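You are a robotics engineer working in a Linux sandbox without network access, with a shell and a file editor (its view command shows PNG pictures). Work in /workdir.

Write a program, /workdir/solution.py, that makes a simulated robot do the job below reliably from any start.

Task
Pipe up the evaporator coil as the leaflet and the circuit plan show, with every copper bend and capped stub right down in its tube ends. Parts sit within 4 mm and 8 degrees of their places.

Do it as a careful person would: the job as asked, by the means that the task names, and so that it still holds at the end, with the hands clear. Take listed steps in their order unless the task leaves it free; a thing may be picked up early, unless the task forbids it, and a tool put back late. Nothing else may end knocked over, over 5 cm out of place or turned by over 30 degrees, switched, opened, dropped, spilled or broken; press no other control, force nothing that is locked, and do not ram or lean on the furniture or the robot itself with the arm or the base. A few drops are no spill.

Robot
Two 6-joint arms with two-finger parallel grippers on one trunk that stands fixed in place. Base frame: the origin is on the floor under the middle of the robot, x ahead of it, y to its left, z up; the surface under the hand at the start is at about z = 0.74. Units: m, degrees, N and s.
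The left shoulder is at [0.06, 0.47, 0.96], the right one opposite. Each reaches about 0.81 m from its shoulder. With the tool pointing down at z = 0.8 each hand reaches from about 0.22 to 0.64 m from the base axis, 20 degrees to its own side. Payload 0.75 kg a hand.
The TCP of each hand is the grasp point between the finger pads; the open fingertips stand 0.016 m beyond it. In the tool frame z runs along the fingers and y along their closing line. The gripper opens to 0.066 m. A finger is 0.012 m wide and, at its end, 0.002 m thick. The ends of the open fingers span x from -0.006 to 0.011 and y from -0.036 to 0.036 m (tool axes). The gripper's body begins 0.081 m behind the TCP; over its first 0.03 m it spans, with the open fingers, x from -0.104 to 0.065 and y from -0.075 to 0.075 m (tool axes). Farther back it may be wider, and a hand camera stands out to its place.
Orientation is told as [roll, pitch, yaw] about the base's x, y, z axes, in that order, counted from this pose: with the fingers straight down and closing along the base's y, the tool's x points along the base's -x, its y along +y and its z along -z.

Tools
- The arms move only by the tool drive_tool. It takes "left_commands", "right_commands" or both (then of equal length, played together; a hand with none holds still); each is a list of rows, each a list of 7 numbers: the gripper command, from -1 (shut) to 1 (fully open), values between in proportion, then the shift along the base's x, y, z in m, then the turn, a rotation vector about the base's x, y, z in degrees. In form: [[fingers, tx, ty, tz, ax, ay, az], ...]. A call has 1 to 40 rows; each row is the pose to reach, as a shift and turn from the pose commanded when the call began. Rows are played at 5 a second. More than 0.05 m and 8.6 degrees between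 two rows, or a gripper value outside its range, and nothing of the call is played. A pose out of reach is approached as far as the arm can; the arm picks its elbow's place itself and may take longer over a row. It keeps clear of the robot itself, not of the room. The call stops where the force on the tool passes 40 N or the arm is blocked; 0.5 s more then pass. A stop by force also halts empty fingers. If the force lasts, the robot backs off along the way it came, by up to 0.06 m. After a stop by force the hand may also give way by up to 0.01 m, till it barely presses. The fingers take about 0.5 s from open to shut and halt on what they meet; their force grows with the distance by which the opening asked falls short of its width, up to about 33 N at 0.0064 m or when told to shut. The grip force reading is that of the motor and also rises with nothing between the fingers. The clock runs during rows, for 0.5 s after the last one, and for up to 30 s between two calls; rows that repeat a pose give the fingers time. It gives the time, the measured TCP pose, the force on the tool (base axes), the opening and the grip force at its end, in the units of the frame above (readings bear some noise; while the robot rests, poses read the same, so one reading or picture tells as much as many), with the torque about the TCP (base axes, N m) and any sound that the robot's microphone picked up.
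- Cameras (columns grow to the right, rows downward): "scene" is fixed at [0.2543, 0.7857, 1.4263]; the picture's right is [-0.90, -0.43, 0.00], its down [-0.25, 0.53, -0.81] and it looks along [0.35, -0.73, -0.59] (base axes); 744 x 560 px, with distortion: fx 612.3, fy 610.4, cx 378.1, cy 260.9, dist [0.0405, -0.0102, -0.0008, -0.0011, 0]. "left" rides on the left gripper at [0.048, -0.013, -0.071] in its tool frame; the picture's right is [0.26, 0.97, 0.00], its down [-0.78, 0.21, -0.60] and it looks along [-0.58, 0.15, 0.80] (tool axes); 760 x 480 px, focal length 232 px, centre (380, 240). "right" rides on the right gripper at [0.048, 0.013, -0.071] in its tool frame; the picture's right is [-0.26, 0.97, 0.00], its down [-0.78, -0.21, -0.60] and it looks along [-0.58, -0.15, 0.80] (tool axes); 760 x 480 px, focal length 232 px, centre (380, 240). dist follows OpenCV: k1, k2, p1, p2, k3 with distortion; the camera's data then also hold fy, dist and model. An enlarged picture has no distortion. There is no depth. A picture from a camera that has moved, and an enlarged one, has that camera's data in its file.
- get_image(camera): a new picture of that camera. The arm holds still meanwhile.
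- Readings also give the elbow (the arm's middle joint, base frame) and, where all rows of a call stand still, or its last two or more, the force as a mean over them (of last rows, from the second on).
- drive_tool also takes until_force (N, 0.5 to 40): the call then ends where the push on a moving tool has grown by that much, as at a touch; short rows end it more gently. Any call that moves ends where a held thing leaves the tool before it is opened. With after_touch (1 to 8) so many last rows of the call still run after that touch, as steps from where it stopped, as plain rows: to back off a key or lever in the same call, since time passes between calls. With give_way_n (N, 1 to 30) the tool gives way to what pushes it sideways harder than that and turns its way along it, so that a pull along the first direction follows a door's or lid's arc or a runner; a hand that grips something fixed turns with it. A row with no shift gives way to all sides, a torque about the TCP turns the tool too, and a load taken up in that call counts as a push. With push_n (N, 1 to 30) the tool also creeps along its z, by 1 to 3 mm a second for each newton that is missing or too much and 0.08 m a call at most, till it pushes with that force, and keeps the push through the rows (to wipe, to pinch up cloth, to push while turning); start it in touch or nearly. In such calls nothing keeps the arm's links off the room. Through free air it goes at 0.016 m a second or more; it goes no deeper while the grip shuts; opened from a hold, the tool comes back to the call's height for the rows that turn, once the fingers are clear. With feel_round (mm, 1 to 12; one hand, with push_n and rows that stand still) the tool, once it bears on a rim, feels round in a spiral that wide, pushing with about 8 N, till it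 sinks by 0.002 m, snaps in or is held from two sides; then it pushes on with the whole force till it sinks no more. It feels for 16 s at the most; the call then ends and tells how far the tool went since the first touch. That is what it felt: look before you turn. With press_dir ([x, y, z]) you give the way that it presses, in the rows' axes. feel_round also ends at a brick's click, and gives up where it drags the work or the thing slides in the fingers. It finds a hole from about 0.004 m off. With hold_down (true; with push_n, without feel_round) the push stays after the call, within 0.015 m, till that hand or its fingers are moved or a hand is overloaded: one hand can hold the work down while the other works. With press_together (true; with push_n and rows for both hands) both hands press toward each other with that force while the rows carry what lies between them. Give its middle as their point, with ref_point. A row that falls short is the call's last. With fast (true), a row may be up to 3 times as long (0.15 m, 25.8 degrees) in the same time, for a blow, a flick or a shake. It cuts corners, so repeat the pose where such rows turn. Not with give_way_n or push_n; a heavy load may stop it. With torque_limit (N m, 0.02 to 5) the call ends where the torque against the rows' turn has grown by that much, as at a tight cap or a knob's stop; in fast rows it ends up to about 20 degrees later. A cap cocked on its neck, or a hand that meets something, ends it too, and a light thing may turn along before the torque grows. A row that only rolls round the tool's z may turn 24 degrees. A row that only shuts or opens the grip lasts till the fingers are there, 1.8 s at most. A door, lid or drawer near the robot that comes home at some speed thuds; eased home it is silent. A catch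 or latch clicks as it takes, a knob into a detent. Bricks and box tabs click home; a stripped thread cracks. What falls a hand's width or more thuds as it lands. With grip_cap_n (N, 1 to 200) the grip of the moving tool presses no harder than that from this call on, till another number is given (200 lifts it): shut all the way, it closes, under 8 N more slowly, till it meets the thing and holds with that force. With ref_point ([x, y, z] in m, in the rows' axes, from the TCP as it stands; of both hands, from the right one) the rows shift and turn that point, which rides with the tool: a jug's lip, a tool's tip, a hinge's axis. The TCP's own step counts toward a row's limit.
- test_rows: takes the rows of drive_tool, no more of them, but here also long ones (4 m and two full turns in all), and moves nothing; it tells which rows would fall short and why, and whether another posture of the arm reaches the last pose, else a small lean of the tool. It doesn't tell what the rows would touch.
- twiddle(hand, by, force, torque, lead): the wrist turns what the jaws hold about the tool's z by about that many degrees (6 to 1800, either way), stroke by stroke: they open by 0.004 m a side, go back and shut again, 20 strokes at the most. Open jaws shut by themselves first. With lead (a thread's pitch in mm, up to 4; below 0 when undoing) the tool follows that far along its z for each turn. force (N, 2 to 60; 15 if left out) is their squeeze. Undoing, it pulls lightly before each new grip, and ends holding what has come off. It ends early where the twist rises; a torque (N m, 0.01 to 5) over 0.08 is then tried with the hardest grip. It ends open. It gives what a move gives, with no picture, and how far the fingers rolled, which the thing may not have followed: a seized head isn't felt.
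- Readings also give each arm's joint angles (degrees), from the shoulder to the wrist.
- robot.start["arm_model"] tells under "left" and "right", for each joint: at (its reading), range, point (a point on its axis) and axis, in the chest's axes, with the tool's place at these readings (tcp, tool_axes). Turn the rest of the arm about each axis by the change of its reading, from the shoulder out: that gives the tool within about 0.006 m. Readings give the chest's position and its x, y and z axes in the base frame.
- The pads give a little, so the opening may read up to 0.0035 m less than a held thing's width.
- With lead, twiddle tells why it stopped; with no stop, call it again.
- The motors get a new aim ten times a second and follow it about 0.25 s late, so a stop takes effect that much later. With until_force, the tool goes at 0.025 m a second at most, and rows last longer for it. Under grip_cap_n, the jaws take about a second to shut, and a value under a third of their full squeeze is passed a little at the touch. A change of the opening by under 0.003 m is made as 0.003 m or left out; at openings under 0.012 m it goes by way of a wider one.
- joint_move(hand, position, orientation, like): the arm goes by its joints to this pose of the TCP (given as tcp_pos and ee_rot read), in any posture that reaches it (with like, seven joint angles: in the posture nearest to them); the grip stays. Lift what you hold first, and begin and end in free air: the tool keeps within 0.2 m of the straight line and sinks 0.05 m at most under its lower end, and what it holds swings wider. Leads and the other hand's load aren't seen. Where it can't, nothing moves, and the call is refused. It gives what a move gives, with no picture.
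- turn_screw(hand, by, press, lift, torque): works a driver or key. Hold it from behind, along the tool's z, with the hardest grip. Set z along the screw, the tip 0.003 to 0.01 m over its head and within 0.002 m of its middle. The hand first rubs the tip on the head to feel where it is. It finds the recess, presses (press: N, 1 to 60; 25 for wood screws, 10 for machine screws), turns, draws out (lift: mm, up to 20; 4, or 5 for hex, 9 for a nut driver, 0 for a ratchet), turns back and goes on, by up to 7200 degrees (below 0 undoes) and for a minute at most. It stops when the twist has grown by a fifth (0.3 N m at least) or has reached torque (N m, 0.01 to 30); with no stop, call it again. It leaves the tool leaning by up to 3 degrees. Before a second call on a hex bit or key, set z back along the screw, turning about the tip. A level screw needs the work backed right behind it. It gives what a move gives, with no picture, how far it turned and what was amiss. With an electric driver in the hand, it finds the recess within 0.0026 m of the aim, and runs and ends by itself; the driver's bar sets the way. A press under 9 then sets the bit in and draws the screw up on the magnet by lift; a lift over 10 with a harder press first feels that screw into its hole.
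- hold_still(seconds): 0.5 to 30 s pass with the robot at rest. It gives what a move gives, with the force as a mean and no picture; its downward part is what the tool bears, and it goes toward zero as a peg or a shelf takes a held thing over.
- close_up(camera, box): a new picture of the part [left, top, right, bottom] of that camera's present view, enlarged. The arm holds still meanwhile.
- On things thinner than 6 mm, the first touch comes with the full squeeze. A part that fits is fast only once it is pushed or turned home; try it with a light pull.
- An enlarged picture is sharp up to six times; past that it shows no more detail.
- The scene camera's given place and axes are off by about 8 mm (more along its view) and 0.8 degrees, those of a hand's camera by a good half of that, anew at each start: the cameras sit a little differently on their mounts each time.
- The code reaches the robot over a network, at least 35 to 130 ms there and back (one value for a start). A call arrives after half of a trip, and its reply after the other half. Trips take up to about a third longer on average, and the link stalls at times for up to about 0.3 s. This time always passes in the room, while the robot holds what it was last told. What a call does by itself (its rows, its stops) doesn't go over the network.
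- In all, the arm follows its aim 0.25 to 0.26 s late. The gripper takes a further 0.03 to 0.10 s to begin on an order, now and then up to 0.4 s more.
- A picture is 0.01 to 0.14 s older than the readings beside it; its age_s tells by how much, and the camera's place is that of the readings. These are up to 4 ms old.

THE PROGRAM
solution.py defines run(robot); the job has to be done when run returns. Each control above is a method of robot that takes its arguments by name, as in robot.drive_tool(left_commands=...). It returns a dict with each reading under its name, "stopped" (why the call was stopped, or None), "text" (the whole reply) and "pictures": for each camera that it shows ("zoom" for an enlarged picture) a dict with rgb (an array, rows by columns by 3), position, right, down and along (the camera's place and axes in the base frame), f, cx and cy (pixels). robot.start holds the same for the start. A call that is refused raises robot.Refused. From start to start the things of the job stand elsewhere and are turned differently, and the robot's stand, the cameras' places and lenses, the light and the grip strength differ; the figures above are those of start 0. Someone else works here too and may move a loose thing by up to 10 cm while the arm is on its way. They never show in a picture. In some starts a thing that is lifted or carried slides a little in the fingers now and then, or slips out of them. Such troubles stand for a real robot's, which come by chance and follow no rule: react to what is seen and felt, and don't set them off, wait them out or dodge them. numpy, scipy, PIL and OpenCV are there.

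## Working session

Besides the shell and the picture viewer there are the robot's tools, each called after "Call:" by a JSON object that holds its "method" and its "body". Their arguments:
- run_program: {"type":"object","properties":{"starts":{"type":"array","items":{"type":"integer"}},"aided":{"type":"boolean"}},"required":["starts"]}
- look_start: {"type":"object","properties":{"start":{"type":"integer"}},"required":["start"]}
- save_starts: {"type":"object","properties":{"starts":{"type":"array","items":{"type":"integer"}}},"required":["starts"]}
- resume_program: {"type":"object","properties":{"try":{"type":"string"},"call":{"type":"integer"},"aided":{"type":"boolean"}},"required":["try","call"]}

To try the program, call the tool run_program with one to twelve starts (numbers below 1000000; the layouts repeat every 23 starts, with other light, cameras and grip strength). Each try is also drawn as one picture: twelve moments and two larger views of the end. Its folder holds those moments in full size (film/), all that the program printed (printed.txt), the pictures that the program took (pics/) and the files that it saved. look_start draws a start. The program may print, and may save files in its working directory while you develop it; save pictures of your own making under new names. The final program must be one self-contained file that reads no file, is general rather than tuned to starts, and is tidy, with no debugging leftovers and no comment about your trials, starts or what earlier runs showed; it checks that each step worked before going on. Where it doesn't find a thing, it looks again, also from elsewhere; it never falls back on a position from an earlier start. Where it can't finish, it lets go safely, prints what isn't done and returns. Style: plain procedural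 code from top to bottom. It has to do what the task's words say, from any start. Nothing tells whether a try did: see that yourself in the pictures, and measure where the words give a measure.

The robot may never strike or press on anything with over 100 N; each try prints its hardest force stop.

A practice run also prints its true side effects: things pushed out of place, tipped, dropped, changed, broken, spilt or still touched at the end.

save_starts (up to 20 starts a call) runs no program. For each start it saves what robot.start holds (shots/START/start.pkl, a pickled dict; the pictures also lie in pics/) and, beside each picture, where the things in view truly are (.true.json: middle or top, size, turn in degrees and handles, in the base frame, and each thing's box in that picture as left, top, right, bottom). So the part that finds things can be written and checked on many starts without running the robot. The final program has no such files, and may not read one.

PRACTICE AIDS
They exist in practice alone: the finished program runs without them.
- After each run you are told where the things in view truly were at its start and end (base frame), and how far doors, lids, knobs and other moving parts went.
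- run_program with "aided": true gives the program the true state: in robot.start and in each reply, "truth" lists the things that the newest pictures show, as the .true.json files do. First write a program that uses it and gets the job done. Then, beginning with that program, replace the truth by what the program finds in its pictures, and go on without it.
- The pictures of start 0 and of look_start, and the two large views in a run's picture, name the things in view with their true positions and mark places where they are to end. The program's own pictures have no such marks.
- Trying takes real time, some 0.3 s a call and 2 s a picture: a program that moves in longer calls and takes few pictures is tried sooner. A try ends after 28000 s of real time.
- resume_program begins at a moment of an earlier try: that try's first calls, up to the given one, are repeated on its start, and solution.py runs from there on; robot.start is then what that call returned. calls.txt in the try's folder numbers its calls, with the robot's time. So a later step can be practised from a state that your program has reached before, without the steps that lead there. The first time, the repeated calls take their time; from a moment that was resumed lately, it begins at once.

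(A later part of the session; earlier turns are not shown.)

```bash
cd /workdir && cat src/50_plan.py src/60_look.py
```

```text
# ---------------------------------------------------------------- keeping clear

TABLE_BOX = ([-2, -2, 0], [2, 2, TABLE])
PLATFORM_BOX = ([-1, -1, 0], [0.175, 1, 0.838])
# Cross-sections of a finger in mm: z, then x from and to, then y from and to beyond the opening.
FINGER = [(14, 0, 9, 0, 3), (10, -3, 10, 0.5, 4.5), (4, -6, 11, 1, 7), (-4, -9, 13, 2, 10), (-13, -13, 14, 3, 14),
          (-25, -18, 16, 4, 20), (-40, -24, 22, 5, 26), (-54, -30, 28, 6, 28), (-70, -21, 20, 7, 28)]


def hand_balls(hand, opening):
    """Balls (x, y, z, radius) in the tool's frame that fill the hand and its camera."""
    balls = [(x, side * (500 * opening + (y0 + y1) / 2), z, (y1 - y0) / 2)
             for side in (1, -1) for z, x0, x1, y0, y1 in FINGER
             for x in np.linspace(x0 + (y1 - y0) / 2, x1 - (y1 - y0) / 2, 3)]
    balls += [(x, y, z, 10) for x in (-12, 8) for z in (-86, -97) for y in np.linspace(-67, 67, 9)]
    balls += [(x, y * SIDE[hand], z, r) for x, y, z, r in ((52, -14, -81, 14), (36, -10, -84, 7), (24, -6, -86, 7))]
    balls += [(x, 0, z, r) for x, z, r in ((22, -100, 14), (-30, -97, 14), (-88, -116, 32), (-55, -125, 14),
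                                           (-10, -122, 32), (0, -160, 40), (0, -200, 40))]
    return np.array(balls) / 1000


def arm_balls(hand, T, opening=None, load=None):
    """Centres and radii of balls that fill the arm, and a part at the poses load, for tool poses T."""
    balls = hand_balls(hand, max(arms[hand]["opening"], arms[hand]["asked"]) if opening is None else opening)
    _, elbow, wrist, _ = forward(hand, backward(hand, inv(base(hand)) @ T))
    links = [wrist + share * (elbow - wrist) for share in np.linspace(0.15, 1, 7)]
    links += [elbow + share * (shoulder(hand) - elbow) for share in np.linspace(0.2, 1, 5)]
    centres = [apply(T, balls[:, :3]), apply(base(hand), np.stack(links, -2))]
    radii = [balls[:, 3], np.full(len(links), 0.04)]
    if load is not None:
        centres.append(apply(T @ load["grip"], beads(load["kind"])))
        radii.append(np.full(len(beads(load["kind"])), TUBE))
    return np.concatenate(centres, -2), np.concatenate(radii)


def trees(centres, radii):
    sizes = np.array([0.004, TUBE, 0.011, 0.015, 0.033, 0.041])
    group = np.searchsorted(sizes, radii)
    return [(cKDTree(centres[group == k]), sizes[k]) for k in set(group)]


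def obstacles(hand, without=(), other_arm=True):
    """What the hand has to keep clear of: sets of equal balls, and boxes."""
    rims = GRID.reshape(-1, 1, 3) + [[x, y, -0.006] for x, y in ((0.003, 0), (-0.003, 0), (0, 0.003), (0, -0.003))]
    points = [apply(coil["T"], rims.reshape(-1, 3))]
    points += [apply(part["T"], beads(part["kind"])) for part in parts
               if part["T"] is not None and not among(part, without) and part is not arms[hand]["holds"]]
    balls = [(cKDTree(np.vstack(points)), TUBE)]
    if other_arm:
        balls += trees(*arm_balls(OTHER[hand], tool(OTHER[hand])))
    boxes = [(coil["T"], COIL_BOX), (coil["T"], STAND_BOX), (np.eye(4), TABLE_BOX)]
    return balls, boxes + [(block["T"], BLOCK_BOX) for block in blocks]


def distance(points, around):
    balls, boxes = around
    return np.min([tree.query(points, distance_upper_bound=0.1)[0] - radius for tree, radius in balls]
                  + [inside_box(points, T, box) for T, box in boxes], 0)


def clearance(hand, T, around, opening=None, load=None):
    centres, radii = arm_balls(hand, T, opening, load)
    platform = inside_box(centres, base(hand), PLATFORM_BOX)
    return (np.minimum(distance(centres, around), platform) - radii).min(-1)


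def strain(hand, T):
    """0 where the arm takes a pose with ease, more near its limits and infinite beyond them."""
    q = joints(hand, T)
    room = np.minimum(q - LOWEST, HIGHEST - q)
    return np.where(room.min(-1) > 0, (ramp(room, np.radians(20), 0) ** 2).sum(-1), np.inf)


def through(waypoints):
    """Joint readings along straight legs between waypoints, easing in and out."""
    weights = np.array([0.8, 0.7, 0.6, 0.45, 0.45, 0.35])
    marks = np.r_[0, np.cumsum(norm(np.diff(waypoints, axis=0) * weights))]
    time = np.linspace(0, 1, int(marks[-1] / 0.04) + 4)[1:]
    done = marks[-1] * (time - 0.12 * np.sin(2 * np.pi * time) * min(1, 0.4 / max(marks[-1], 1e-6)))
    return np.array([np.interp(done, marks, joint) for joint in np.transpose(waypoints)]).T


def route(hand, goal):
    """A path of joint readings from here to the goal that keeps clear, or None."""
    around, load = obstacles(hand), arms[hand]["holds"]
    ends = np.array([tool(hand), goal])
    at_ends = clearance(hand, ends, around, load=load)

    def is_clear(waypoints):
        path = through(waypoints)
        T = tool(hand, np.r_[path, (path + np.r_[waypoints[:1], path[:-1]]) / 2])
        from_ends = norm(T[:, None, :3, 3] - ends[:, :3, 3])
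        needed = np.minimum(0.025, (np.minimum(0.6 * at_ends, at_ends) - 0.001 + 0.15 * from_ends).min(1))
        return (clearance(hand, T, around, load=load) > needed).all()

    first, last = arms[hand]["q"], joints(hand, goal)
    if is_clear([first, last]):
        return through([first, last])
    back = unit((shoulder(hand) - ends[:, :3, 3]) * [1, 1, 0])
    for attempt in range(80):
        rise, retreat = rng.uniform(0, 0.06 + 0.002 * attempt, (2, 2, 1))
        vias = shift(rise * UP + retreat * back + rng.normal(0, 0.0006 * attempt, (2, 3))) @ ends
        vias[:, 2, 3] = np.maximum(vias[:, 2, 3], rng.uniform(0.85, 1.03))
        waypoints = [first, *joints(hand, vias).clip(LOWEST, HIGHEST), last]
        if is_clear(waypoints):
            return through(waypoints)
    return None


def travel(robot, hand, goal):
    """Takes the tool to the goal by a way that keeps clear; tells whether it got there."""
    arms[hand]["fix"] = np.eye(4)
    path = route(hand, goal)
    stopped = path is None or follow(robot, hand, path)
    carry_along()
    return not stopped


def carry_along():
    for hand, arm in arms.items():
        if arm["holds"] is not None:
            arm["holds"]["T"] = tool(hand) @ arm["holds"]["grip"]


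# ---------------------------------------------------------------- grasps

PAD = np.array([0.003, 0, 0.004])       # where in the tool's frame the tube's middle is held
grasp_sets = {}


def directions(count):
    z, angle = np.linspace(-1, 1, count), np.arange(count) * np.pi * (3 - 5 ** 0.5)
    return np.c_[np.sqrt(1 - z * z) * np.cos(angle), np.sqrt(1 - z * z) * np.sin(angle), z]


def grasps(kind):
    """Tool poses in a part's frame that hold it, and how poor a hold each is."""
    if kind not in grasp_sets:
        if kind in SPAN:
            shape, chosen = SHAPES[kind][0], [1, 3, 5, 6, 8, 10, 12, 14, 15, 17, 19]
            places, tangents = shape["centres"][chosen], shape["axes"][chosen]
            off_centre = np.abs(np.array(chosen) - 10) / 6
        else:
            places, tangents, off_centre = np.outer([0.048, 0.012], UP), np.array([UP, UP]), np.array([0, 1.0])
        poses, costs = [], []
        for place, tangent, off in zip(places, tangents, off_centre):
            z = directions(900)
            z = z[np.abs(z @ tangent) < (0.8 if kind in SPAN else 0.998)]
            for side in (1, -1):
                y = side * unit(np.cross(z, tangent))
                axes = np.stack([np.cross(y, z), y, z], -1)
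                poses.append(pose(axes, place - axes @ PAD))
                askew = np.arccos(np.abs(y[:, 1])) * (kind in SPAN)
                costs.append(off ** 2 + 2 * askew ** 2 + 0.5 * (z @ tangent) ** 2)
        poses, costs = np.concatenate(poses), np.concatenate(costs)
        balls = hand_balls("left", width(kind) + 0.008)[6:]
        gaps = cKDTree(beads(kind)).query(apply(poses, balls[:, :3]), distance_upper_bound=0.06)[0]
        free = (gaps - TUBE - balls[:, 3]).min(1) > 0.001
        grasp_sets[kind] = poses[free], costs[free]
    return grasp_sets[kind]


def width(kind):
    return 2 * TUBE if kind in SPAN else 0.021


def grasp_costs(hand, kind, T, around, rise):
    """What each grasp costs with the part at T and, raised by rise, above it; infinite where it can't be."""
    poses = T @ grasps(kind)[0]
    costs = np.full(len(poses), np.inf)
    some = np.flatnonzero(poses[:, 2, 2] < 0.1)
    effort = np.maximum(strain(hand, poses[some]), strain(hand, shift(rise * UP) @ poses[some]))
    some, effort = some[np.isfinite(effort)], effort[np.isfinite(effort)]
    if len(some):
        room = clearance(hand, poses[some], around, width(kind) + 0.012)
        tilt = np.arccos(-poses[some, 2, 2])
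        costs[some] = np.where(room > 0.0015, effort + 0.5 * tilt ** 2 + 3 * ramp(room, 0.008, 0) ** 2, np.inf)
    return costs


def vantages(hand, point, near, far, count=1000):
    """Tool poses within reach and in the clear from which the hand's camera has the point in view."""
    sight = unit(rng.normal(size=(count, 3)) * [1, 1, 0.5] - UP + 0.5 * unit(point - shoulder(hand)))
    y = unit(np.cross(sight, UP) + rng.normal(0, 0.35, (count, 3)))
    y = unit(y - sight * (y * sight).sum(1, keepdims=True))
    axes = np.stack([np.cross(-y, sight), -y, sight], -1) @ about(1, np.radians(12))
    T = pose(axes, point - sight * rng.uniform(near, far, (count, 1)) - axes @ mount(hand)[:3, 3])
    T = T[(strain(hand, T) < 0.5) & (sight[:, 2] < -0.5) & (np.abs(joints(hand, T)[:, 3::2]) < [1.0, 1.3]).all(1)]
    return T[clearance(hand, T, obstacles(hand), WIDE) > 0.04] if len(T) else T


# ---------------------------------------------------------------- finding things

PARKED = np.radians([0, -30, 115, 0, 70, 0])
READING_SIGMA = spread(0.0004, 0.12)


def camera_pose(camera):
    return tool(camera) @ mount(camera) if camera in arms else cameras[camera]["T"]


def photo(robot, camera, at=None, size=0.2):
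    """A view from a camera; with at, an enlarged one that is about size m high there."""
    whole = cameras[camera]["picture"]
    if at is None:
        reply = robot.get_image(camera=camera)
    else:
        lens = dict(T=camera_pose(camera), f=whole["f"], centre=np.array([whole["cx"], whole["cy"]]))
        pixel, depth = project(lens, at)
        full = np.array(whole["rgb"].shape[1::-1])
        half = full / 2 * np.clip(size * whole["f"] / max(depth, 0.01) / full[1], 1 / 6, 1)
        middle = pixel.clip(half, full - half)
        reply = robot.close_up(camera=camera, box=[int(x) for x in (*(middle - half), *(middle + half))])
    return view_of(reply["pictures"][camera if at is None else "zoom"], cameras[camera]["gain"], camera_pose(camera))


def merit(result):
    """Contour points that agree, less half of those that are in sight and don't."""
    return result["count"] * (1.5 - 0.5 / max(result["share"], 0.05))


def landmarks():
    return [coil] + [part for part in parts if part.get("seated")]


def align_from_afar(view, sigma):
    """Finds a camera's pose from a rough one, trying the grid's neighbouring fits too."""
    pivot, fine = coil["T"][:3, 3], spread(0.005, 1.5)
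    best = match([view], landmarks(), pivot, sigma, rough=True, move_camera=True)
    for _ in range(3):
        start = view["T"]
        for row, column in ((1, 0), (-1, 0), (0, 1), (0, -1)):
            trial = dict(view, T=shift(coil["T"][:3, :3] @ [row * PITCH, column * PITCH, 0]) @ start)
            result = match([trial], landmarks(), pivot, fine, rough=True, move_camera=True)
            if merit(result) > merit(best) + 10:
                best, view["T"] = result, trial["T"]
        if view["T"] is start:
            break
    return match([view], landmarks(), pivot, fine, move_camera=True)


def look(robot, hand, at=None, size=0.2, learn=True):
    """A view from a hand's camera, whose pose is set right by the coil where that is in sight."""
    arm, view = arms[hand], photo(robot, hand, at, size)
    expected, known = view["T"], len(arm["sightings"])
    if known == 0:
        pivot, result = coil["T"][:3, 3], align_from_afar(view, spread(0.025, 2.5))
    elif known < 4:
        pivot = coil["T"][:3, 3]
        result = match([view], landmarks(), pivot, spread(0.007, 1.2), rough=True, move_camera=True)
    else:
        pivot = tool(hand)[:3, 3]
        result = match([view], landmarks(), pivot, spread(0.002, 0.5), move_camera=True)
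    view["sure"] = result["count"] > 60 and result["share"] > 0.45
    if not view["sure"]:
        view["T"] = expected
        return view
    if learn and at is None and result["count"] > 120:
        lever = np.eye(6)
        lever[:3, 3:] = np.cross(view["T"][:3, 3] - pivot, np.eye(3))
        cover = 2 * lever @ inv(result["information"]) @ lever.T + np.diag(READING_SIGMA ** 2)
        arm["sightings"].append((arm["q"], view["T"], inv(np.linalg.cholesky(cover))))
        calibrate(hand)
    arm["fix"] = view["T"] @ inv(camera_pose(hand)) @ arm["fix"]
    carry_along()
    return view


def from_above(view, colour, height):
    """How much each spot of a level plane is like the colour, on a 2.5 mm grid, and the spots."""
    x, y = np.meshgrid(np.arange(0.1, 0.95, 0.0025), np.arange(-0.8, 0.8, 0.0025), indexing="ij")
    spots = np.stack([x, y, np.full_like(x, height)], -1)
    return sample(view["like"][colour], project(view, spots)[0]), spots


def best_place(plan, spots, draw_pattern, yaws):
    """The level pose at which a pattern, drawn for each yaw, correlates best with a plan view."""
    best = (-np.inf, None)
    for yaw in yaws:
        score = cv2.filter2D(plan, -1, draw_pattern(level(np.zeros(3), yaw)), borderType=cv2.BORDER_CONSTANT)
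        if score.max() > best[0]:
            best = score.max(), level(spots.reshape(-1, 3)[score.argmax()], yaw)
    return best


def stamp(T, points, weights):
    pattern = np.zeros((201, 201), np.float32)
    np.add.at(pattern, tuple(np.round(apply(T, points)[:, :2] / 0.0025).astype(int).T + 100), weights)
    return pattern


def spot_coil(view):
    """Sets the coil where its grid of tube ends shows; returns how much of its outline then fits."""
    plan, spots = from_above(view, "copper", MOUTH - 0.006)
    plan = cv2.GaussianBlur(plan, (0, 0), 1.8) - cv2.GaussianBlur(plan, (0, 0), 7)
    plan[(spots[..., 0] > 0.8) | (np.abs(spots[..., 1]) > 0.5)] = 0
    T = best_place(plan, spots, lambda T: stamp(T, GRID.reshape(-1, 3), 1), np.radians(np.arange(-30, 30)))[1]
    coil["T"], given = shift(0.006 * UP) @ T, view["T"]
    result = align_from_afar(view, spread(0.008, 1))
    moved = given @ inv(view["T"]) @ coil["T"]
    placed = level(np.r_[moved[:2, 3], MOUTH], np.arctan2(moved[1, 0], moved[0, 0]))
    coil["T"], view["T"] = placed, placed @ inv(coil["T"]) @ view["T"]
    return result["share"] * min(1, result["count"] / 600)


def find_coil(robot):
    """Finds the coil with the scene camera, swinging the arms aside if they hide it."""
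    tries = []
    for swing in (None, -55, 45, 0):
        for hand, side in SIDE.items() if swing is not None else []:
            follow(robot, hand, through([arms[hand]["q"], PARKED + np.radians([swing * side, 0, 0, 0, 0, 0])]))
        view = photo(robot, "scene")
        tries.append((spot_coil(view), coil["T"], view["T"]))
        if tries[-1][0] > 0.9:
            break
    share, coil["T"], cameras["scene"]["T"] = max(tries, key=lambda one: one[0])
    return share > 0.4


def on_table(points):
    """Whether points lie over the part of the table that is in front of the leaflet."""
    local = apply(inv(coil["T"]), points)
    return (local[..., 0] < 0.21) & (np.abs(local[..., 1]) < 0.72) & (points[..., 0] > 0.12)


def with_bends(block):
    return [block] + [part for part in parts if part.get("block") is block]


def fit_block(views, block, sigma, rough=False):
    return match(views, with_bends(block), block["T"][:3, 3], sigma, rough)


def spot_block(views, side):
    """The rough pose of a block on that side of the coil (1 for left), or None."""
    plan = 0
    for view in views:
        wood, spots = from_above(view, "wood", TABLE + 0.02)
        plan = np.maximum(plan, wood)
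    plan *= on_table(spots) & (side * apply(inv(coil["T"]), spots)[..., 1] > 0) & (
        inside_box(spots, coil["T"], COIL_BOX) > 0)
    x, y = np.meshgrid(np.arange(-0.066, 0.067, 0.002), np.arange(-0.16, 0.161, 0.002))
    points = np.c_[x.ravel(), y.ravel(), 0 * x.ravel()]
    within = (np.abs(points) < BLOCK_BOX[1]).all(1)
    score, T = best_place(plan, spots, lambda T: stamp(T, points, (2 * within - 1) / within.sum()),
                          np.radians(np.arange(0, 180, 3)))
    return shift(-0.02 * UP) @ T if score > 0.3 else None


def fill_block(views, block):
    """Finds out which bend, if any, stands in each pair of the block's holes."""
    def standing(kinds):
        parts[:] = [part for part in parts if part.get("block") is not block]
        parts.extend(dict(kind=kind, T=block["T"] @ slot, block=block, sunk_to=TABLE + 0.021)
                     for kind, slot in zip(kinds, BLOCK_SLOTS) if kind)
        total = 0
        for view in views if any(kinds) else []:
            found, in_sight = edges(view, with_bends(block)[1:], 0.002)
            total += 2 * (np.abs(found["offset"]) < found["reach"]).sum() - in_sight
        return total

    kinds = ["short"] * len(BLOCK_SLOTS)
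    for _ in range(2):
        for k in range(len(kinds)):
            kinds[k] = max((None, "short", "long"), key=lambda kind: standing(kinds[:k] + [kind] + kinds[k + 1:]))
        standing(kinds)
        fit_block(views, block, spread([0.004, 0.004, 0.001], [0.2, 0.2, 1.5]))


def ray_to(view, pixels, height):
    rays = np.c_[(pixels - view["centre"]) / view["f"], np.ones(len(pixels))] @ view["T"][:3, :3].T
    return view["T"][:3, 3] + rays * ((height - view["T"][2, 3]) / np.minimum(rays[:, 2], -1e-3))[:, None]


def spot_stubs(views):
    """Adds the stubs that stand on the table and weren't known."""
    for view in views:
        for kind in ("red", "blue"):
            _, _, stats, middles = cv2.connectedComponentsWithStats((view["like"][kind] > 0.5).astype(np.uint8))
            for place in ray_to(view, middles[1:][stats[1:, cv2.CC_STAT_AREA] > 25], TABLE + 0.05):
                known = [part["T"][:2, 3] for part in parts if part["kind"] == kind and part["T"] is not None]
                if on_table(place) and all(norm(place[:2] - other) > 0.025 for other in known):
                    part = dict(kind=kind, T=shift(place - 0.05 * UP))
                    result = match(views, [part], place, spread([0.005, 0.005, 0.001], 0.3), rough=True)
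                    if result["count"] > 20 and result["share"] > 0.4:
                        parts.append(part)


def new_vantage(robot, hand, point, near, far, used):
    """Moves the hand to see the point, in a posture unlike the used ones."""
    T = vantages(hand, point, near, far)
    if len(T):
        q = joints(hand, T)
        novelty = np.min([norm(q - other) for other in used], 0) if used else T[:, 2, 3] * 5 - norm(q[:, 3:6:2])
        for k in np.argsort(-novelty)[:5]:
            if travel(robot, hand, T[k]):
                used.append(q[k])
                return True
    return False


def park(robot, hand):
    return travel(robot, hand, tool(hand, PARKED))


def survey(robot):
    """Finds the coil, calibrates both arms on it and finds the blocks and parts."""
    find_coil(robot)
    for hand in SIDE:
        park(robot, hand)
    for hand, side in SIDE.items():
        views, used = [], []
        while len(arms[hand]["sightings"]) < 6 and len(used) < 12:
            near, far = (0.2, 0.3) if arms[hand]["sightings"] else (0.3, 0.38)
            if not new_vantage(robot, hand, apply(coil["T"], [0, 0.07 * side, 0]), near, far, used):
                break
            look(robot, hand)
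        for spot in ([0, 0.35 * side, -0.1], [-0.2, 0.25 * side, -0.1]):
            if new_vantage(robot, hand, apply(coil["T"], spot), 0.33, 0.42, []):
                views.append(look(robot, hand))
        T = spot_block(views, side)
        if T is not None:
            blocks.append(dict(kind="block", T=T))
            fit_block(views, blocks[-1], spread([0.008, 0.008, 0.001], [0.2, 0.2, 3]), rough=True)
            fill_block(views, blocks[-1])
        spot_stubs(views)
        park(robot, hand)
```

```bash
cd /workdir && cat dev/debug.py dev/mock.py dev/e1.py dev/build.py; ls runs runs/009_start5; cat runs/009_start5/log.txt | cut -c1-220
```

```text
# ---- development only
import pickle as _pickle, time as _time
np.set_printoptions(precision=2,suppress=True,linewidth=200)
_t0=_time.time();_st=dict(n=0,calls=0,truth=None,time=0)
_logf=open('log.txt','w')
def log(*a):
    print('[%d c%d t%.0f r%.0f]'%(_st['n'],_st['calls'],_st['time'],_time.time()-_t0),*a,file=_logf,flush=True)
MM=np.r_[[1e3]*3,[57.3]*3]
def overlay(view,group=None,k=1.5):
    im=cv2.resize(view['image'].clip(0,255).astype(np.uint8),None,fx=k,fy=k,interpolation=cv2.INTER_CUBIC)
    group=group or things()
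    for u in contour(view,group)['pixels']: cv2.circle(im,tuple(np.round((u+.5)*k-.5).astype(int)),1,(255,0,255),-1)
    f,_=edges(view,group,0.001)
    for u in f['pixels'][np.abs(f['offset'])<1.3]: cv2.circle(im,tuple(np.round((u+.5)*k-.5).astype(int)),1,(0,255,0),-1)
    return im
def state(): return dict(coil=coil,blocks=blocks,parts=parts,arms=arms,gains={c:(v['gain'],v['T']) for c,v in cameras.items()})
def snap(name,views,group=None,**extra):
    ims=[overlay(v,group) for v in views];H=max(i.shape[0] for i in ims)
    cv2.imwrite('v%04d_%s.jpg'%(_st['calls'],name),np.hstack([np.pad(i,((0,H-i.shape[0]),(0,0),(0,0))) for i in ims])[...,::-1])
    _pickle.dump(dict(state(),views=[{k:x for k,x in v.items() if k not in('image','like')} for v in views],group=group,**extra),open('s%04d_%s.pkl'%(_st['calls'],name),'wb'))
class _Robot:
    def __init__(s,r): s.r=r;s.start=r.start;s.Refused=r.Refused
    def __getattr__(s,name):
        def call(**kw):
            r=getattr(s.r,name)(**kw);_st['calls']+=1;_st['time']=r.get('time',_st['time']);_st['last']=r if 'left_opening' in r else _st.get('last')
            if r.get('truth'): _st['truth']=r['truth']
            if r.get('stopped') or name not in('drive_tool','get_image','close_up'): log(name,'STOP' if r.get('stopped') else '',r['text'][:400].replace('\n',' | '))
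            elif name=='drive_tool' and any(w in r['text'] for w in('sound','short','thud','click')): log('TEXT',r['text'][:900].replace('\n',' | '))
            return r
        return call
_photo=photo
def photo(robot,camera,at=None,size=0.2):
    v=_photo(robot,camera,at,size);v['file']='%03d_%s'%(_st['calls'],camera if at is None else 'zoom');v['camera']=camera;return v
_match=match
def match(views,group,pivot,sigma,rough=False,move_camera=False):
    item=views[0] if move_camera else group[0];T=item['T']
    r=_match(views,group,pivot,sigma,rough,move_camera)
    M=item['T']@inv(T);d=np.r_[apply(M,pivot)-pivot,difference(M,np.eye(4))[3:]]
    log('  match',views[0].get('camera') if move_camera else group[0]['kind'],len(views),'rough' if rough else '',r['count'],'%.2f'%r['share'],d*MM,'sd',np.sqrt(np.diag(inv(r['information'])))*MM)
    return r
_travel=travel
def travel(robot,hand,goal):
    t=_time.process_time();ok=_travel(robot,hand,goal)
    log('travel',hand,ok,goal[:3,3]*1e3,'q',np.degrees(arms[hand]['q']).round(),'err',difference(tool(hand),goal)*MM,'cpu %.1f'%(_time.process_time()-t));return ok
_move=move
def move(robot,hand,goal,*a,**kw):
    d=difference(goal,tool(hand));s=_move(robot,hand,goal,*a,**kw)
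    log('  move',hand,d*MM,'err',difference(tool(hand),goal)*MM,'F',_st['last'][hand+'_wrist_force'],'open',arms[hand]['opening'],s or '');return s
def show_truth():
    for t in _st['truth'] or []:
        if 'bend' in t['name'] or 'stub' in t['name']: log('   truth',t['name'],t['centre'],t['yaw'],t['tilt'],t['foot_top_z'])
_look=look
def look(robot,hand,*a,**kw):
    v=_look(robot,hand,*a,**kw);log('look',hand,v['sure'],len(arms[hand]['sightings']),'fix',difference(tool(hand),inv(arms[hand]['fix'])@tool(hand))*MM)
    if _st.get('all',True): snap('look',[v])
    return v
_run=run
def run(robot):
    try: _run(_Robot(robot));log('end')
    except Exception:
        import traceback;log(traceback.format_exc());print('CRASH',traceback.format_exc()[-300:])
"""usage: mock.py layout [seed]  - runs solution.py against a kinematic stand-in"""
import sys,os,pickle,json,runpy,time,importlib.util
import numpy as np,cv2
from scipy.spatial.transform import Rotation
spec=importlib.util.spec_from_file_location('W','/workdir/dev/core.py');W=importlib.util.module_from_spec(spec);spec.loader.exec_module(W)
st=int(sys.argv[1]);seed=int(sys.argv[2]) if len(sys.argv)>2 else 0;rng=np.random.default_rng(seed*100+st)
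S=pickle.load(open(f'/workdir/shots/{st}/start.pkl','rb'))
COILS={0:(.565,-.028,-.4),1:(.595,-.075,-.5),2:(.572,.06,-2.5),3:(.522,-.042,-5),4:(.552,.054,-2.5),5:(.554,.106,7.5),6:(.612,-.058,1),7:(.595,-.061,2.5),8:(.581,-.101,-4.5),9:(.554,-.088,-8),10:(.551,-.135,-7),11:(.547,-.054,-10.5)}
c=COILS[st];W.coil['T']=W.level([c[0],c[1],W.MOUTH],np.radians(c[2]))
tr={}
for cam in('scene','left','right'):
    for t in json.load(open(f'/workdir/shots/{st}/pics/000_{cam}.true.json'))['things']: tr[tuple(t['centre'])]=t
for side in(1,-1):
    b=sorted([t for t in tr.values() if ('return bend' in t['name'] or 'crossover' in t['name']) and t['centre'][1]*side>0],key=lambda t:-t['centre'][0])[0]
    B=dict(kind='block',T=W.level([*b['centre'][:2],.74],np.radians(b['yaw']))@W.shift([0,-.125,0]));W.blocks.append(B)
    for k,kind in enumerate(['short']*5 if side>0 else ['short']*3+['long']*2): W.parts.append(dict(kind=kind,T=B['T']@W.BLOCK_SLOTS[k+1]))
    kind='red' if side>0 else 'blue';L=[t['centre'][:2] for t in tr.values() if kind in t['name'] and 'stub' in t['name']]
    for p in (L+[[.3,.3*side],[.25,.4*side]])[:2]: W.parts.append(dict(kind=kind,T=W.shift([*p,.74])))
if seed:
    M=W.motion(np.r_[rng.uniform(-.025,.025,2),0,0,0,rng.uniform(-.06,.06)],np.array([.55,0,0]))
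    for t in W.things(): t['T']=M@t['T']
class Refused(Exception): pass
COL=dict(copper=(170,85,40),red=(200,35,30),blue=(40,80,190),wood=(215,165,100),yellow=(235,190,45))
class Robot:
    Refused=Refused
    def __init__(s):
        s.start=S;W.set_up(s);s.t=0;s.minclear=1;s.pics=0
        for h,a in W.arms.items(): a['errors']=rng.normal(size=24)*W.ERROR_SIGMA*.6*(np.arange(24)>=6)
        s.scene=W.motion(rng.normal(size=6)*W.spread(.005,.4),W.cameras['scene']['T'][:3,3])@W.cameras['scene']['T']
    def reply(s,**k):
        r=dict(time=s.t,stopped=None,text='',pictures={},**k)
        for h,a in W.arms.items():
            T=W.motion(rng.normal(size=6)*W.spread(.00015,.05),W.forward(h,a['q'])[0][:3,3])@W.forward(h,a['q'])[0]
            r.update({h+'_tcp_pos':T[:3,3].round(4),h+'_ee_rot':Rotation.from_matrix(T[:3,:3]@W.TOOL_DOWN).as_euler('xyz',degrees=True),h+'_opening':a['opening'],h+'_wrist_force':[0,0,0],h+'_grip_force':30.})
        return r
    def drive_tool(s,left_commands=None,right_commands=None,**kw):
        lost=None
        for h,rows in(('left',left_commands),('right',right_commands)):
            if rows is None: continue
            rows=np.array(rows);a=W.arms[h];C=a['command'];d=np.diff(np.r_[np.zeros((1,7)),rows],axis=0);o=W.arms[W.OTHER[h]]
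            if len(rows)>40 or W.norm(d[:,1:4]).max()>.05 or W.norm(d[:,4:]).max()>8.6 or np.abs(rows[:,0]).max()>1: raise Refused(str(d))
            for row in rows:
                a['command']=W.motion(np.r_[row[1:4],np.radians(row[4:])],C[:3,3])@C;qc=W.backward(h,a['command'])
                a['q']=np.clip(a['q'],qc+W.lag(h,qc,1),qc+W.lag(h,qc,-1));s.t+=.2
                want=.033*(row[0]+1);T=W.tool(h)
                if a['holds'] is not None and want>W.width(a['holds']['kind']):
                    p=a['holds'];a['holds']=None
                    if o['holds'] is p: p['grip']=W.inv(W.tool(W.OTHER[h]))@p['T']
                    else:
                        F=W.apply(W.inv(W.coil['T'])@p['T'],W.feet(p['kind']));G=W.GRID.reshape(-1,3);near=G[W.norm(F[:,None]-G).argmin(1)]
                        print('released',p['kind'],((F-near)*1e3).round(1).tolist())
                        if W.norm((F-near)[:,:2]).max()<.002: p['T']=W.seat(p['kind'],[divmod(k,8) for k in W.norm(F[:,None]-G).argmin(1)])
                if a['holds'] is None and want<.005:
                    for p in W.parts:
                        X=W.apply(W.inv(T)@p['T'],W.beads(p['kind']))
                        if W.norm(X-W.PAD).min()<.0095: a['holds']=p;p['grip']=W.inv(T)@p['T'];p['grips']=dict(p.get('grips',{}),**{h:p['grip']})
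                a['opening']=want if a['holds'] is None else W.width(a['holds']['kind'])-.002
                p=a['holds']
                if p is not None and o['holds'] is not p:
                    p['T']=T@p['grip']
                    if DROP and p['T'][2,3]>.9 and rng.random()<DROP:
                        a['holds']=None;a['opening']=0;lost='the held thing left the tool';x=rng.uniform([.27,-.3],[.42,.3])
                        p['T']=W.level([*x,.74+W.TUBE],rng.uniform(0,7))@W.pose(W.about(0,np.pi/2-(0 if p['kind'] in W.SPAN else .115)),np.zeros(3));print('DROP',p['kind'],x)
                a['asked']=a['opening']
                cl=W.clearance(h,T,W.obstacles(h,[p for p in W.parts if W.norm(W.apply(p['T'],W.beads(p['kind']))-T[:3,3]).min()<.02]),a['opening'])
                if cl<-.001: print('COLLISION',h,round(cl,4),T[:3,3].round(3),'t',round(s.t))
                if lost: break
        s.t+=.6;return dict(s.reply(),stopped=lost)
    def hold_still(s,seconds): s.t+=seconds;return s.reply()
    def render(s,cam,f,cx,cy):
        T=s.scene if cam=='scene' else W.tool(cam)@W.mount(cam);H,Wd=S['pictures'][cam]['rgb'].shape[:2];k=2;s.pics+=1
        v=dict(T=T,f=f*k,centre=np.array([cx,cy])*k-.5,image=np.zeros((H*k,Wd*k),np.uint8))
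        im=np.empty((H*k,Wd*k,3),np.uint8);im[:]=(125,142,160)
        def draw(ts):
            B=[(t,b) for t in ts for b in W.SHAPES[t['kind']]];lab=W.paint(v,B)
            im[lab>0]=np.array([(0,0,0)]+[COL[b['colour']] for _,b in B],np.uint8)[lab[lab>0]]
        low=[t for t in W.blocks+W.parts if t['T'][2,3]<.83];draw(low)
        g=np.linspace(0,1,9);X=np.stack(np.meshgrid(g,g,[0,1]),-1).reshape(-1,3)*np.subtract(W.COIL_BOX[1],W.COIL_BOX[0])+W.COIL_BOX[0]
        u,z=W.project(v,W.apply(W.coil['T'],X))
        if (z>.02).any(): cv2.fillConvexPoly(im,cv2.convexHull(u[z>.02].astype(np.int32)),(85,97,105))
        draw([t for t in low if not W.behind_coil(T[:3,3],t['T'][None,:3,3]+[0,0,.02])[0] and t['kind']!='block'])
        draw([W.coil]+[t for t in W.parts if t['T'][2,3]>=.83])
        for h in W.SIDE:
            C,r=W.arm_balls(h,W.tool(h),W.arms[h]['opening']);u,z=W.project(v,C)
            for a,b,d in zip(u,r,z):
                if d>.035 and np.abs(a).max()<1e4 and(h!=cam or b<.0105): cv2.circle(im,(int(a[0]),int(a[1])),int(b*f*k/d),(38,36,35),-1)
        im=cv2.resize(im,(Wd,H),interpolation=cv2.INTER_AREA)/W.cameras[cam]['gain']
        return dict(rgb=(im+rng.normal(0,1.5,im.shape)).clip(0,255).astype(np.uint8),f=f,cx=cx,cy=cy)
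    def get_image(s,camera):
        p=S['pictures'][camera];return dict(pictures={camera:s.render(camera,p['f'],p['cx'],p['cy'])})
    def close_up(s,camera,box):
        p=S['pictures'][camera];k=p['rgb'].shape[1]/(box[2]-box[0]);return dict(pictures=dict(zoom=s.render(camera,p['f']*k,(p['cx']-box[0])*k,(p['cy']-box[1])*k)))
DROP=float(os.environ.get('DROP',0))
d=f'/tmp/mock{st}';os.system(f'rm -rf {d};mkdir -p {d}');os.chdir(d);R=Robot();t=time.time()
runpy.run_path('/workdir/solution.py')['run'](R)
ok=sum(any(p['kind']==k and W.norm(p['T'][:3,3]-W.seat(k,e)[:3,3])<.002 for p in W.parts) for k,e in W.PLAN)
print('MOCK',st,seed,'seated',ok,'sim',round(R.t),'pics',R.pics,'real',round(time.time()-t))
def run(robot):
    set_up(robot)
    survey(robot)
    for h in SIDE: log(h,arms[h]['errors'][:12]*np.r_[MM,MM],np.degrees(arms[h]['errors'][12:]))
    for p in blocks+parts:
        h='left' if p['T'][1,3]>0 else 'right'
        print(p['kind'],(apply(inv(base(h)),p['T'][:3,3])*1e3).round())
    snap('survey',[photo(robot,'scene')])
import sys,glob
src=''.join(open(f).read() for f in sorted(glob.glob('/workdir/src/[0-9]*.py')))
mode=sys.argv[1] if len(sys.argv)>1 else 'dev'
open('/workdir/dev/core.py','w').write(src+('\ndef run(robot): pass\n' if 'def run(' not in src else ''))
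for f in sys.argv[2:]: src+='\n'+open(f).read()
if mode=='dev': src+='\n'+open('/workdir/dev/debug.py').read()
open('/workdir/solution.py','w').write(src.rstrip()+'\n')
runs:
001_start0
003_start0
004_start0
004_start1
005_start1
006_start0
007_start2
007_start3
007_start4
007_start5
008_start0
008_start2
008_start3
008_start5
009_start0
009_start2
009_start5

runs/009_start5:
calls.txt
film
film.png
log.txt
pics
printed.txt
s0012_look.pkl
s0015_look.pkl
s0018_look.pkl
s0021_look.pkl
s0024_look.pkl
s0028_look.pkl
s0030_look.pkl
s0032_look.pkl
s0036_look.pkl
s0039_look.pkl
s0042_look.pkl
s0045_look.pkl
s0048_look.pkl
s0051_look.pkl
s0053_look.pkl
s0055_look.pkl
s0058_survey.pkl
solution.py
v0012_look.jpg
v0015_look.jpg
v0018_look.jpg
v0021_look.jpg
v0024_look.jpg
v0028_look.jpg
v0030_look.jpg
v0032_look.jpg
v0036_look.jpg
v0039_look.jpg
v0042_look.jpg
v0045_look.jpg
v0048_look.jpg
v0051_look.jpg
v0053_look.jpg
v0055_look.jpg
v0058_survey.jpg
[0 c1 t0 r2]   match scene 1 rough 977 0.70 [ 2.24  3.79  0.61  0.27 -0.07 -0.37] sd [1.03 1.38 1.62 0.16 0.23 0.08]
[0 c1 t0 r3]   match scene 1 rough 564 0.50 [-0.43 -0.75  1.19  0.    0.09 -0.08] sd [1.46 1.96 2.36 0.23 0.47 0.13]
[0 c1 t0 r3]   match scene 1 rough 648 0.45 [ 0.85  1.09 -1.23  0.04  0.21  0.06] sd [1.38 1.87 2.1  0.21 0.42 0.14]
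[0 c1 t0 r3]   match scene 1 rough 980 0.63 [ 0.43  0.49 -0.53  0.05  0.11  0.03] sd [1.   1.3  1.6  0.16 0.23 0.08]
[0 c1 t0 r3]   match scene 1 rough 979 0.75 [ 0.19  0.21 -0.16  0.05  0.01 -0.  ] sd [0.94 1.3  1.46 0.15 0.23 0.08]
[0 c1 t0 r3]   match scene 1 rough 565 0.50 [-0.56 -0.98  1.3  -0.1   0.04 -0.08] sd [1.4  1.97 2.27 0.23 0.47 0.13]
[0 c1 t0 r3]   match scene 1 rough 651 0.47 [ 0.63  0.89 -1.05 -0.02  0.19  0.05] sd [1.32 1.88 2.01 0.21 0.41 0.14]
[0 c1 t0 r4]   match scene 1 rough 973 0.69 [-0.04 -0.01 -0.04  0.01 -0.08  0.01] sd [0.98 1.31 1.53 0.16 0.23 0.08]
[0 c1 t0 r4]   match scene 1 rough 787 0.60 [ 0.52  0.68 -0.53  0.1   0.35  0.07] sd [1.07 1.56 1.69 0.18 0.26 0.1 ]
[0 c1 t0 r4]   match scene 1  981 0.75 [-0.01  0.01 -0.04  0.   -0.02  0.01] sd [0.94 1.3  1.47 0.15 0.23 0.08]
[0 c5 t14 r18]   match scene 1 rough 1542 0.91 [ 1.72  2.47  0.19  0.46 -0.14 -0.33] sd [0.76 1.1  1.22 0.11 0.17 0.06]
[0 c5 t14 r18]   match scene 1 rough 887 0.66 [-0.03 -0.18  0.38 -0.02  0.07 -0.  ] sd [1.2  1.73 1.96 0.16 0.37 0.1 ]
[0 c5 t14 r18]   match scene 1 rough 938 0.54 [ 0.19  0.24 -0.24  0.01  0.13  0.01] sd [1.22 1.75 1.86 0.16 0.35 0.11]
[0 c5 t14 r19]   match scene 1 rough 1330 0.78 [ 0.3   0.4  -0.48  0.09 -0.02  0.02] sd [0.81 1.12 1.3  0.12 0.19 0.07]
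[0 c5 t14 r19]   match scene 1 rough 1350 0.79 [ 0.29  0.39 -0.39  0.02  0.1   0.04] sd [0.78 1.21 1.27 0.12 0.19 0.07]
[0 c5 t14 r19]   match scene 1  1548 0.91 [ 0.17  0.25 -0.27  0.02  0.01  0.01] sd [0.73 1.07 1.18 0.1  0.18 0.06]
[0 c7 t21 r24] travel left True [ 344.83  470.   1094.74] q [ -0. -30. 115.   0.  70.   0.] err [-0.43 -1.4  -0.24  0.18 -0.2  -0.62] cpu 0.0
[0 c9 t27 r29] travel right True [ 344.83 -470.   1094.74] q [  1. -30. 115.  -0.  70.   0.] err [-1.33  1.8  -0.04 -0.27 -0.    0.47] cpu 0.0
[0 c11 t34 r35] travel left True [ 442.24  213.64 1139.06] q [-37.  12.  61.   8.  92.   0.] err [ 1.66  2.06 -0.96 -0.26  0.24 -0.03] cpu 0.0
[0 c12 t34 r37]   match left 1 rough 1327 0.94 [ 15.99 -22.46  -1.58  -0.68   1.26   2.66] sd [0.1  0.09 0.26 0.12 0.25 0.04]
[0 c12 t34 r37]   match left 1 rough 753 0.58 [-0.05  0.05  0.37  0.02  0.19  0.02] sd [0.15 0.12 0.4  0.16 0.38 0.06]
[0 c12 t34 r37]   match left 1 rough 730 0.49 [ 0.11  0.08  0.03 -0.18  0.27 -0.03] sd [0.18 0.1  0.41 0.19 0.44 0.08]
[0 c12 t34 r37]   match left 1 rough 1202 0.89 [-0.11  0.15  0.36  0.06  0.04 -0.01] sd [0.11 0.11 0.3  0.15 0.26 0.05]
[0 c12 t34 r37]   match left 1 rough 1227 0.86 [ 0.03  0.05 -0.01 -0.1   0.11 -0.02] sd [0.11 0.1  0.31 0.15 0.25 0.05]
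[0 c12 t34 r37]   match left 1  1318 0.94 [ 0.01  0.01 -0.05 -0.02  0.03 -0.01] sd [0.09 0.09 0.26 0.12 0.24 0.04]
[0 c12 t34 r37] look left True 1 fix [ 0.25 -0.04  0.1   0.01  0.05  0.01]
[0 c14 t43 r46] travel left True [451.03 309.39 994.91] q [ -4.  -7. 124. -55.  43.  69.] err [ 1.98  1.14  0.81 -0.31 -0.04  0.31] cpu 0.0
[0 c15 t43 r47]   match left 1 rough 1342 0.94 [-2.67  4.61 -7.36  0.44  0.13  0.1 ] sd [0.11 0.15 0.14 0.05 0.11 0.03]
[0 c15 t43 r47] look left True 2 fix [-0.02  0.03 -0.16 -0.01 -0.03 -0.01]
[0 c17 t52 r54] travel left True [465.08 195.22 959.4 ] q [-43.   4. 116.  52.  30. -64.] err [ 0.37 -2.24  0.8   0.17 -0.08  0.16] cpu 0.0
[0 c18 t52 r55]   match left 1 rough 1219 0.93 [-0.82 -2.2   2.31 -1.02 -0.26 -0.93] sd [0.05 0.04 0.07 0.03 0.07 0.02]
[0 c18 t52 r55] look left True 3 fix [ 0.12  0.11 -0.04 -0.09 -0.04 -0.05]
[0 c20 t62 r66] travel left True [581.46 271.75 971.57] q [ -5.  42.  53. -41.  93.  72.] err [ 0.05  2.69 -1.76  0.21  0.09  0.56] cpu 0.0
[0 c21 t62 r67]   match left 1 rough 985 0.89 [-4.36 -0.62 -1.52  0.15 -0.79 -0.12] sd [0.06 0.17 0.15 0.06 0.1  0.03]
[0 c21 t62 r67] look left True 4 fix [-0.56  0.06  0.05  0.11 -0.27 -0.03]
[0 c23 t71 r77] travel left True [ 429.69  212.21 1025.96] q [-42.  -6. 112.  29.  41.  40.] err [ 1.28 -1.68  1.74 -0.19 -0.57 -0.12] cpu 0.0
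[0 c24 t71 r77]   match left 1  1276 0.95 [0.15 0.62 0.23 0.1  0.15 0.05] sd [0.44 0.27 0.48 0.08 0.15 0.04]
[0 c24 t71 r77] look left True 5 fix [0.08 0.09 0.29 0.04 0.08 0.02]
[0 c27 t82 r90] travel left True [ 500.24  302.93 1023.15] q [ -2.  11.  94. -44.  71. -70.] err [ 0.67 -1.23  1.47 -0.25 -0.61 -1.18] cpu 0.0
[0 c28 t82 r91]   match left 1  922 0.80 [ 0.48 -1.27  2.2   0.54  0.21  0.15] sd [0.56 0.3  0.45 0.1  0.16 0.04]
[0 c28 t82 r91] look left True 6 fix [ 0.35 -0.19  1.07  0.2   0.15  0.04]
[0 c29 t87 r96] travel left True [ 430.1   512.85 1094.12] q [ 17.  -1.  86. -13.  92.  -5.] err [ 0.07 -1.45 -0.15 -0.34 -0.01  0.37] cpu 0.0
[0 c30 t87 r98]   match left 1  377 0.94 [-0.23 -0.35  0.99  0.13  0.    0.04] sd [1.02 0.67 1.21 0.16 0.22 0.06]
[0 c30 t87 r98] look left True 7 fix [-0.22 -0.2   0.81  0.1   0.01  0.03]
[0 c31 t92 r103] travel left True [ 306.86  311.45 1108.66] q [-34. -12.  95.   6. 104.   7.] err [ 0.41  2.12 -0.98 -0.1   0.36  0.35] cpu 0.0
[0 c32 t92 r105]   match left 1  1585 0.97 [ 0.54 -0.65  0.5   0.12  0.09  0.04] sd [0.73 0.51 0.9  0.09 0.16 0.06]
[0 c32 t92 r105] look left True 8 fix [ 0.3  -0.43  0.44  0.08  0.07  0.03]
[0 c32 t92 r106]   match block 2 rough 233 0.89 [ 3.66 -0.8   1.8  -0.01 -0.03  0.41] sd [0.23 0.2  0.54 0.19 0.18 0.12]
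[0 c32 t92 r106]   match block 2  771 0.93 [ 0.21  0.23 -0.95 -0.07 -0.09  0.09] sd [0.18 0.12 0.31 0.17 0.14 0.08]
[0 c32 t92 r106]   match block 2  772 0.92 [ 0.07 -0.03 -0.14 -0.07 -0.07  0.01] sd [0.18 0.13 0.31 0.17 0.14 0.08]
[0 c32 t92 r106]   match red 2 rough 52 0.98 [ 0.89  1.22  0.05 -0.01 -0.01 -0.  ] sd [0.4  0.42 0.99 0.3  0.3  0.3 ]
[0 c32 t92 r106]   match red 2 rough 49 0.83 [ 1.83 -0.02  0.09  0.01  0.03  0.  ] sd [0.54 0.38 0.99 0.3  0.3  0.3 ]
[0 c32 t92 r107]   match blue 2 rough 12 0.80 [ 3.73  3.8  -0.17 -0.    0.    0.  ] sd [1.04 1.93 0.96 0.3  0.3  0.3 ]
[0 c33 t98 r112] travel left True [ 356.32  449.06 1096.44] q [ -0. -30. 115.   0.  70.  -0.] err [ 0.24 -0.73  1.29  0.1  -0.36 -0.04] cpu 0.0
[0 c35 t105 r119] travel right True [ 449.98 -102.08 1095.43] q [42. 15. 70.  3. 64. -3.] err [ 0.62 -0.32 -2.63 -0.16  0.32  0.13] cpu 0.0
[0 c36 t105 r120]   match right 1 rough 1452 0.94 [20.05 -0.88 24.64  3.69 -1.47 -1.72] sd [0.13 0.18 0.27 0.09 0.16 0.04]
[0 c36 t105 r120]   match right 1 rough 788 0.61 [-0.08 -0.04  0.09 -0.05 -0.03 -0.02] sd [0.21 0.25 0.44 0.13 0.3  0.06]
[0 c36 t105 r121]   match right 1 rough 829 0.52 [-0.3  -0.26  0.57 -0.03 -0.31 -0.07] sd [0.28 0.32 0.44 0.13 0.32 0.08]
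[0 c36 t105 r121]   match right 1 rough 1289 0.85 [ 0.    0.   -0.14  0.07 -0.08 -0.  ] sd [0.15 0.18 0.32 0.11 0.17 0.05]
[0 c36 t105 r121]   match right 1 rough 1361 0.88 [-0.05 -0.07  0.06  0.03 -0.11  0.01] sd [0.14 0.25 0.3  0.1  0.16 0.04]
[0 c36 t105 r121]   match right 1  1459 0.95 [ 0.01  0.   -0.01  0.02  0.02  0.  ] sd [0.13 0.18 0.27 0.09 0.16 0.04]
[0 c36 t105 r121] look right True 1 fix [-0.05 -0.05 -0.11  0.02 -0.02  0.  ]
[0 c38 t112 r128] travel right True [ 442.85    6.49 1021.24] q [ 61.  44.  37. -27.  81.  72.] err [-0.45  0.92 -0.75 -0.05  0.36  0.24] cpu 0.0
[0 c39 t112 r130]   match right 1 rough 970 0.92 [-1.58 -2.03  0.13  0.11  0.1  -0.01] sd [0.1  0.07 0.15 0.07 0.13 0.04]
[0 c39 t112 r130] look right True 2 fix [ 0.03 -0.05  0.04  0.01  0.02 -0.  ]
[0 c41 t120 r138] travel right True [ 565.06 -123.12 1018.61] q [ 25.  45.  40.  36.  79. -66.] err [  3.52  -2.68 -13.78  -0.58   0.87  -0.69] cpu 0.0
[0 c42 t120 r140]   match right 1 rough 956 0.90 [-2.74 -3.15 -5.22 -0.22 -0.16 -0.24] sd [0.08 0.19 0.17 0.07 0.13 0.04]
[0 c42 t120 r140] look right True 3 fix [-0.27 -0.08 -0.18  0.02 -0.1  -0.03]
[0 c44 t129 r149] travel right True [ 429.52  -70.3  1011.3 ] q [ 51.  14.  90. -15.  36.  69.] err [ 0.32  1.58 10.98  0.85 -0.73  0.19] cpu 0.0
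[0 c45 t129 r150]   match right 1 rough 1078 0.94 [-1.29 -0.82 -0.95 -0.05  0.18  0.09] sd [0.13 0.1  0.17 0.07 0.13 0.04]
[0 c45 t129 r150] look right True 4 fix [-0.27 -0.   -0.06 -0.02  0.08  0.02]
[0 c47 t138 r160] travel right True [ 435.21    9.7  1002.55] q [ 64.  35.  61. -45.  62. -57.] err [-0.8  -3.54  4.55  0.58 -0.3  -0.33] cpu 0.0
[0 c48 t138 r161]   match right 1  1279 0.92 [ 0.8   0.84  1.   -0.41  0.41  0.4 ] sd [0.35 0.27 0.4  0.07 0.13 0.04]
[0 c48 t138 r161] look right True 5 fix [ 0.07  0.26  0.16 -0.17  0.05  0.18]
[0 c50 t148 r171] travel right True [ 560.57 -119.8   968.79] q [22. 47. 48. 53. 76. 26.] err [ 0.91 -0.48  1.85  0.24 -0.3   0.8 ] cpu 0.0
[0 c51 t148 r172]   match right 1  1053 0.88 [-0.85  0.34 -0.25 -0.32 -0.2  -0.16] sd [0.32 0.17 0.31 0.06 0.13 0.03]
[0 c51 t148 r172] look right True 6 fix [-0.2   0.04 -0.06 -0.09 -0.08 -0.04]
[0 c52 t153 r177] travel right True [ 501.96 -278.16 1055.61] q [28. 18. 68. -6. 85. -3.] err [-0.57  0.65 -2.71 -0.26  0.4   0.36] cpu 0.0
[0 c53 t153 r179]   match right 1  418 0.95 [ 1.96  2.18 -0.59  0.01 -0.23 -0.06] sd [1.2  0.55 1.39 0.15 0.33 0.06]
[0 c53 t153 r179] look right True 7 fix [ 0.97  1.75 -1.39  0.07 -0.09 -0.  ]
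[0 c54 t156 r182] travel right True [ 362.53 -223.76 1095.3 ] q [40.  8. 74.  1. 99. -5.] err [ 0.09  0.79 -0.64  0.   -0.14  0.42] cpu 0.0
[0 c55 t156 r183]   match right 1  1196 0.93 [-0.02 -0.11  0.23 -0.04 -0.02 -0.11] sd [0.88 0.48 1.06 0.1  0.18 0.06]
[0 c55 t156 r183] look right True 8 fix [-0.09 -0.06  0.19 -0.02 -0.01 -0.09]
[0 c55 t156 r184]   match block 2 rough 249 0.93 [2.32 0.56 1.19 0.08 0.02 0.82] sd [0.48 0.19 0.61 0.19 0.16 0.09]
[0 c55 t156 r184]   match block 2  909 0.93 [ 0.25 -0.05 -1.53  0.16  0.25 -0.01] sd [0.26 0.14 0.39 0.18 0.13 0.07]
[0 c55 t156 r184]   match block 2  912 0.92 [ 0.01  0.1  -0.19  0.16  0.13  0.  ] sd [0.26 0.14 0.38 0.18 0.13 0.07]
[0 c55 t156 r184]   match blue 2 rough 124 0.70 [ 0.38 -2.25  0.16 -0.04  0.02  0.  ] sd [0.51 0.28 0.88 0.26 0.28 0.3 ]
[0 c55 t156 r185]   match blue 2 rough 50 0.71 [ 3.04  0.28  0.07 -0.01  0.03  0.  ] sd [0.52 0.35 0.99 0.3  0.3  0.3 ]
[0 c57 t164 r195] travel right True [ 351.9  -490.21 1102.14] q [  0. -30. 115.  -0.  70.   1.] err [-0.45  0.77  0.9   0.08 -0.18 -0.48] cpu 0.0
[0 c57 t164 r195] left [  9.84 -18.65  -0.04   0.18   0.09   0.05   0.35  -3.37   4.41   0.31  -0.08  -0.2 ] [-0.04  0.26  0.09 -0.28 -0.62 -2.69  0.   -0.07  0.01  0.    0.18 -0.06]
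[0 c57 t164 r195] right [ -4.94 -20.86  -1.21   0.07   0.5   -0.12   0.22   0.84   2.87  -0.37   0.05   0.11] [-0.09  0.09 -0.33  0.32 -3.47  1.56  0.    0.   -0.    0.26  0.1   0.16]
[0 c58 t164 r196] end
```

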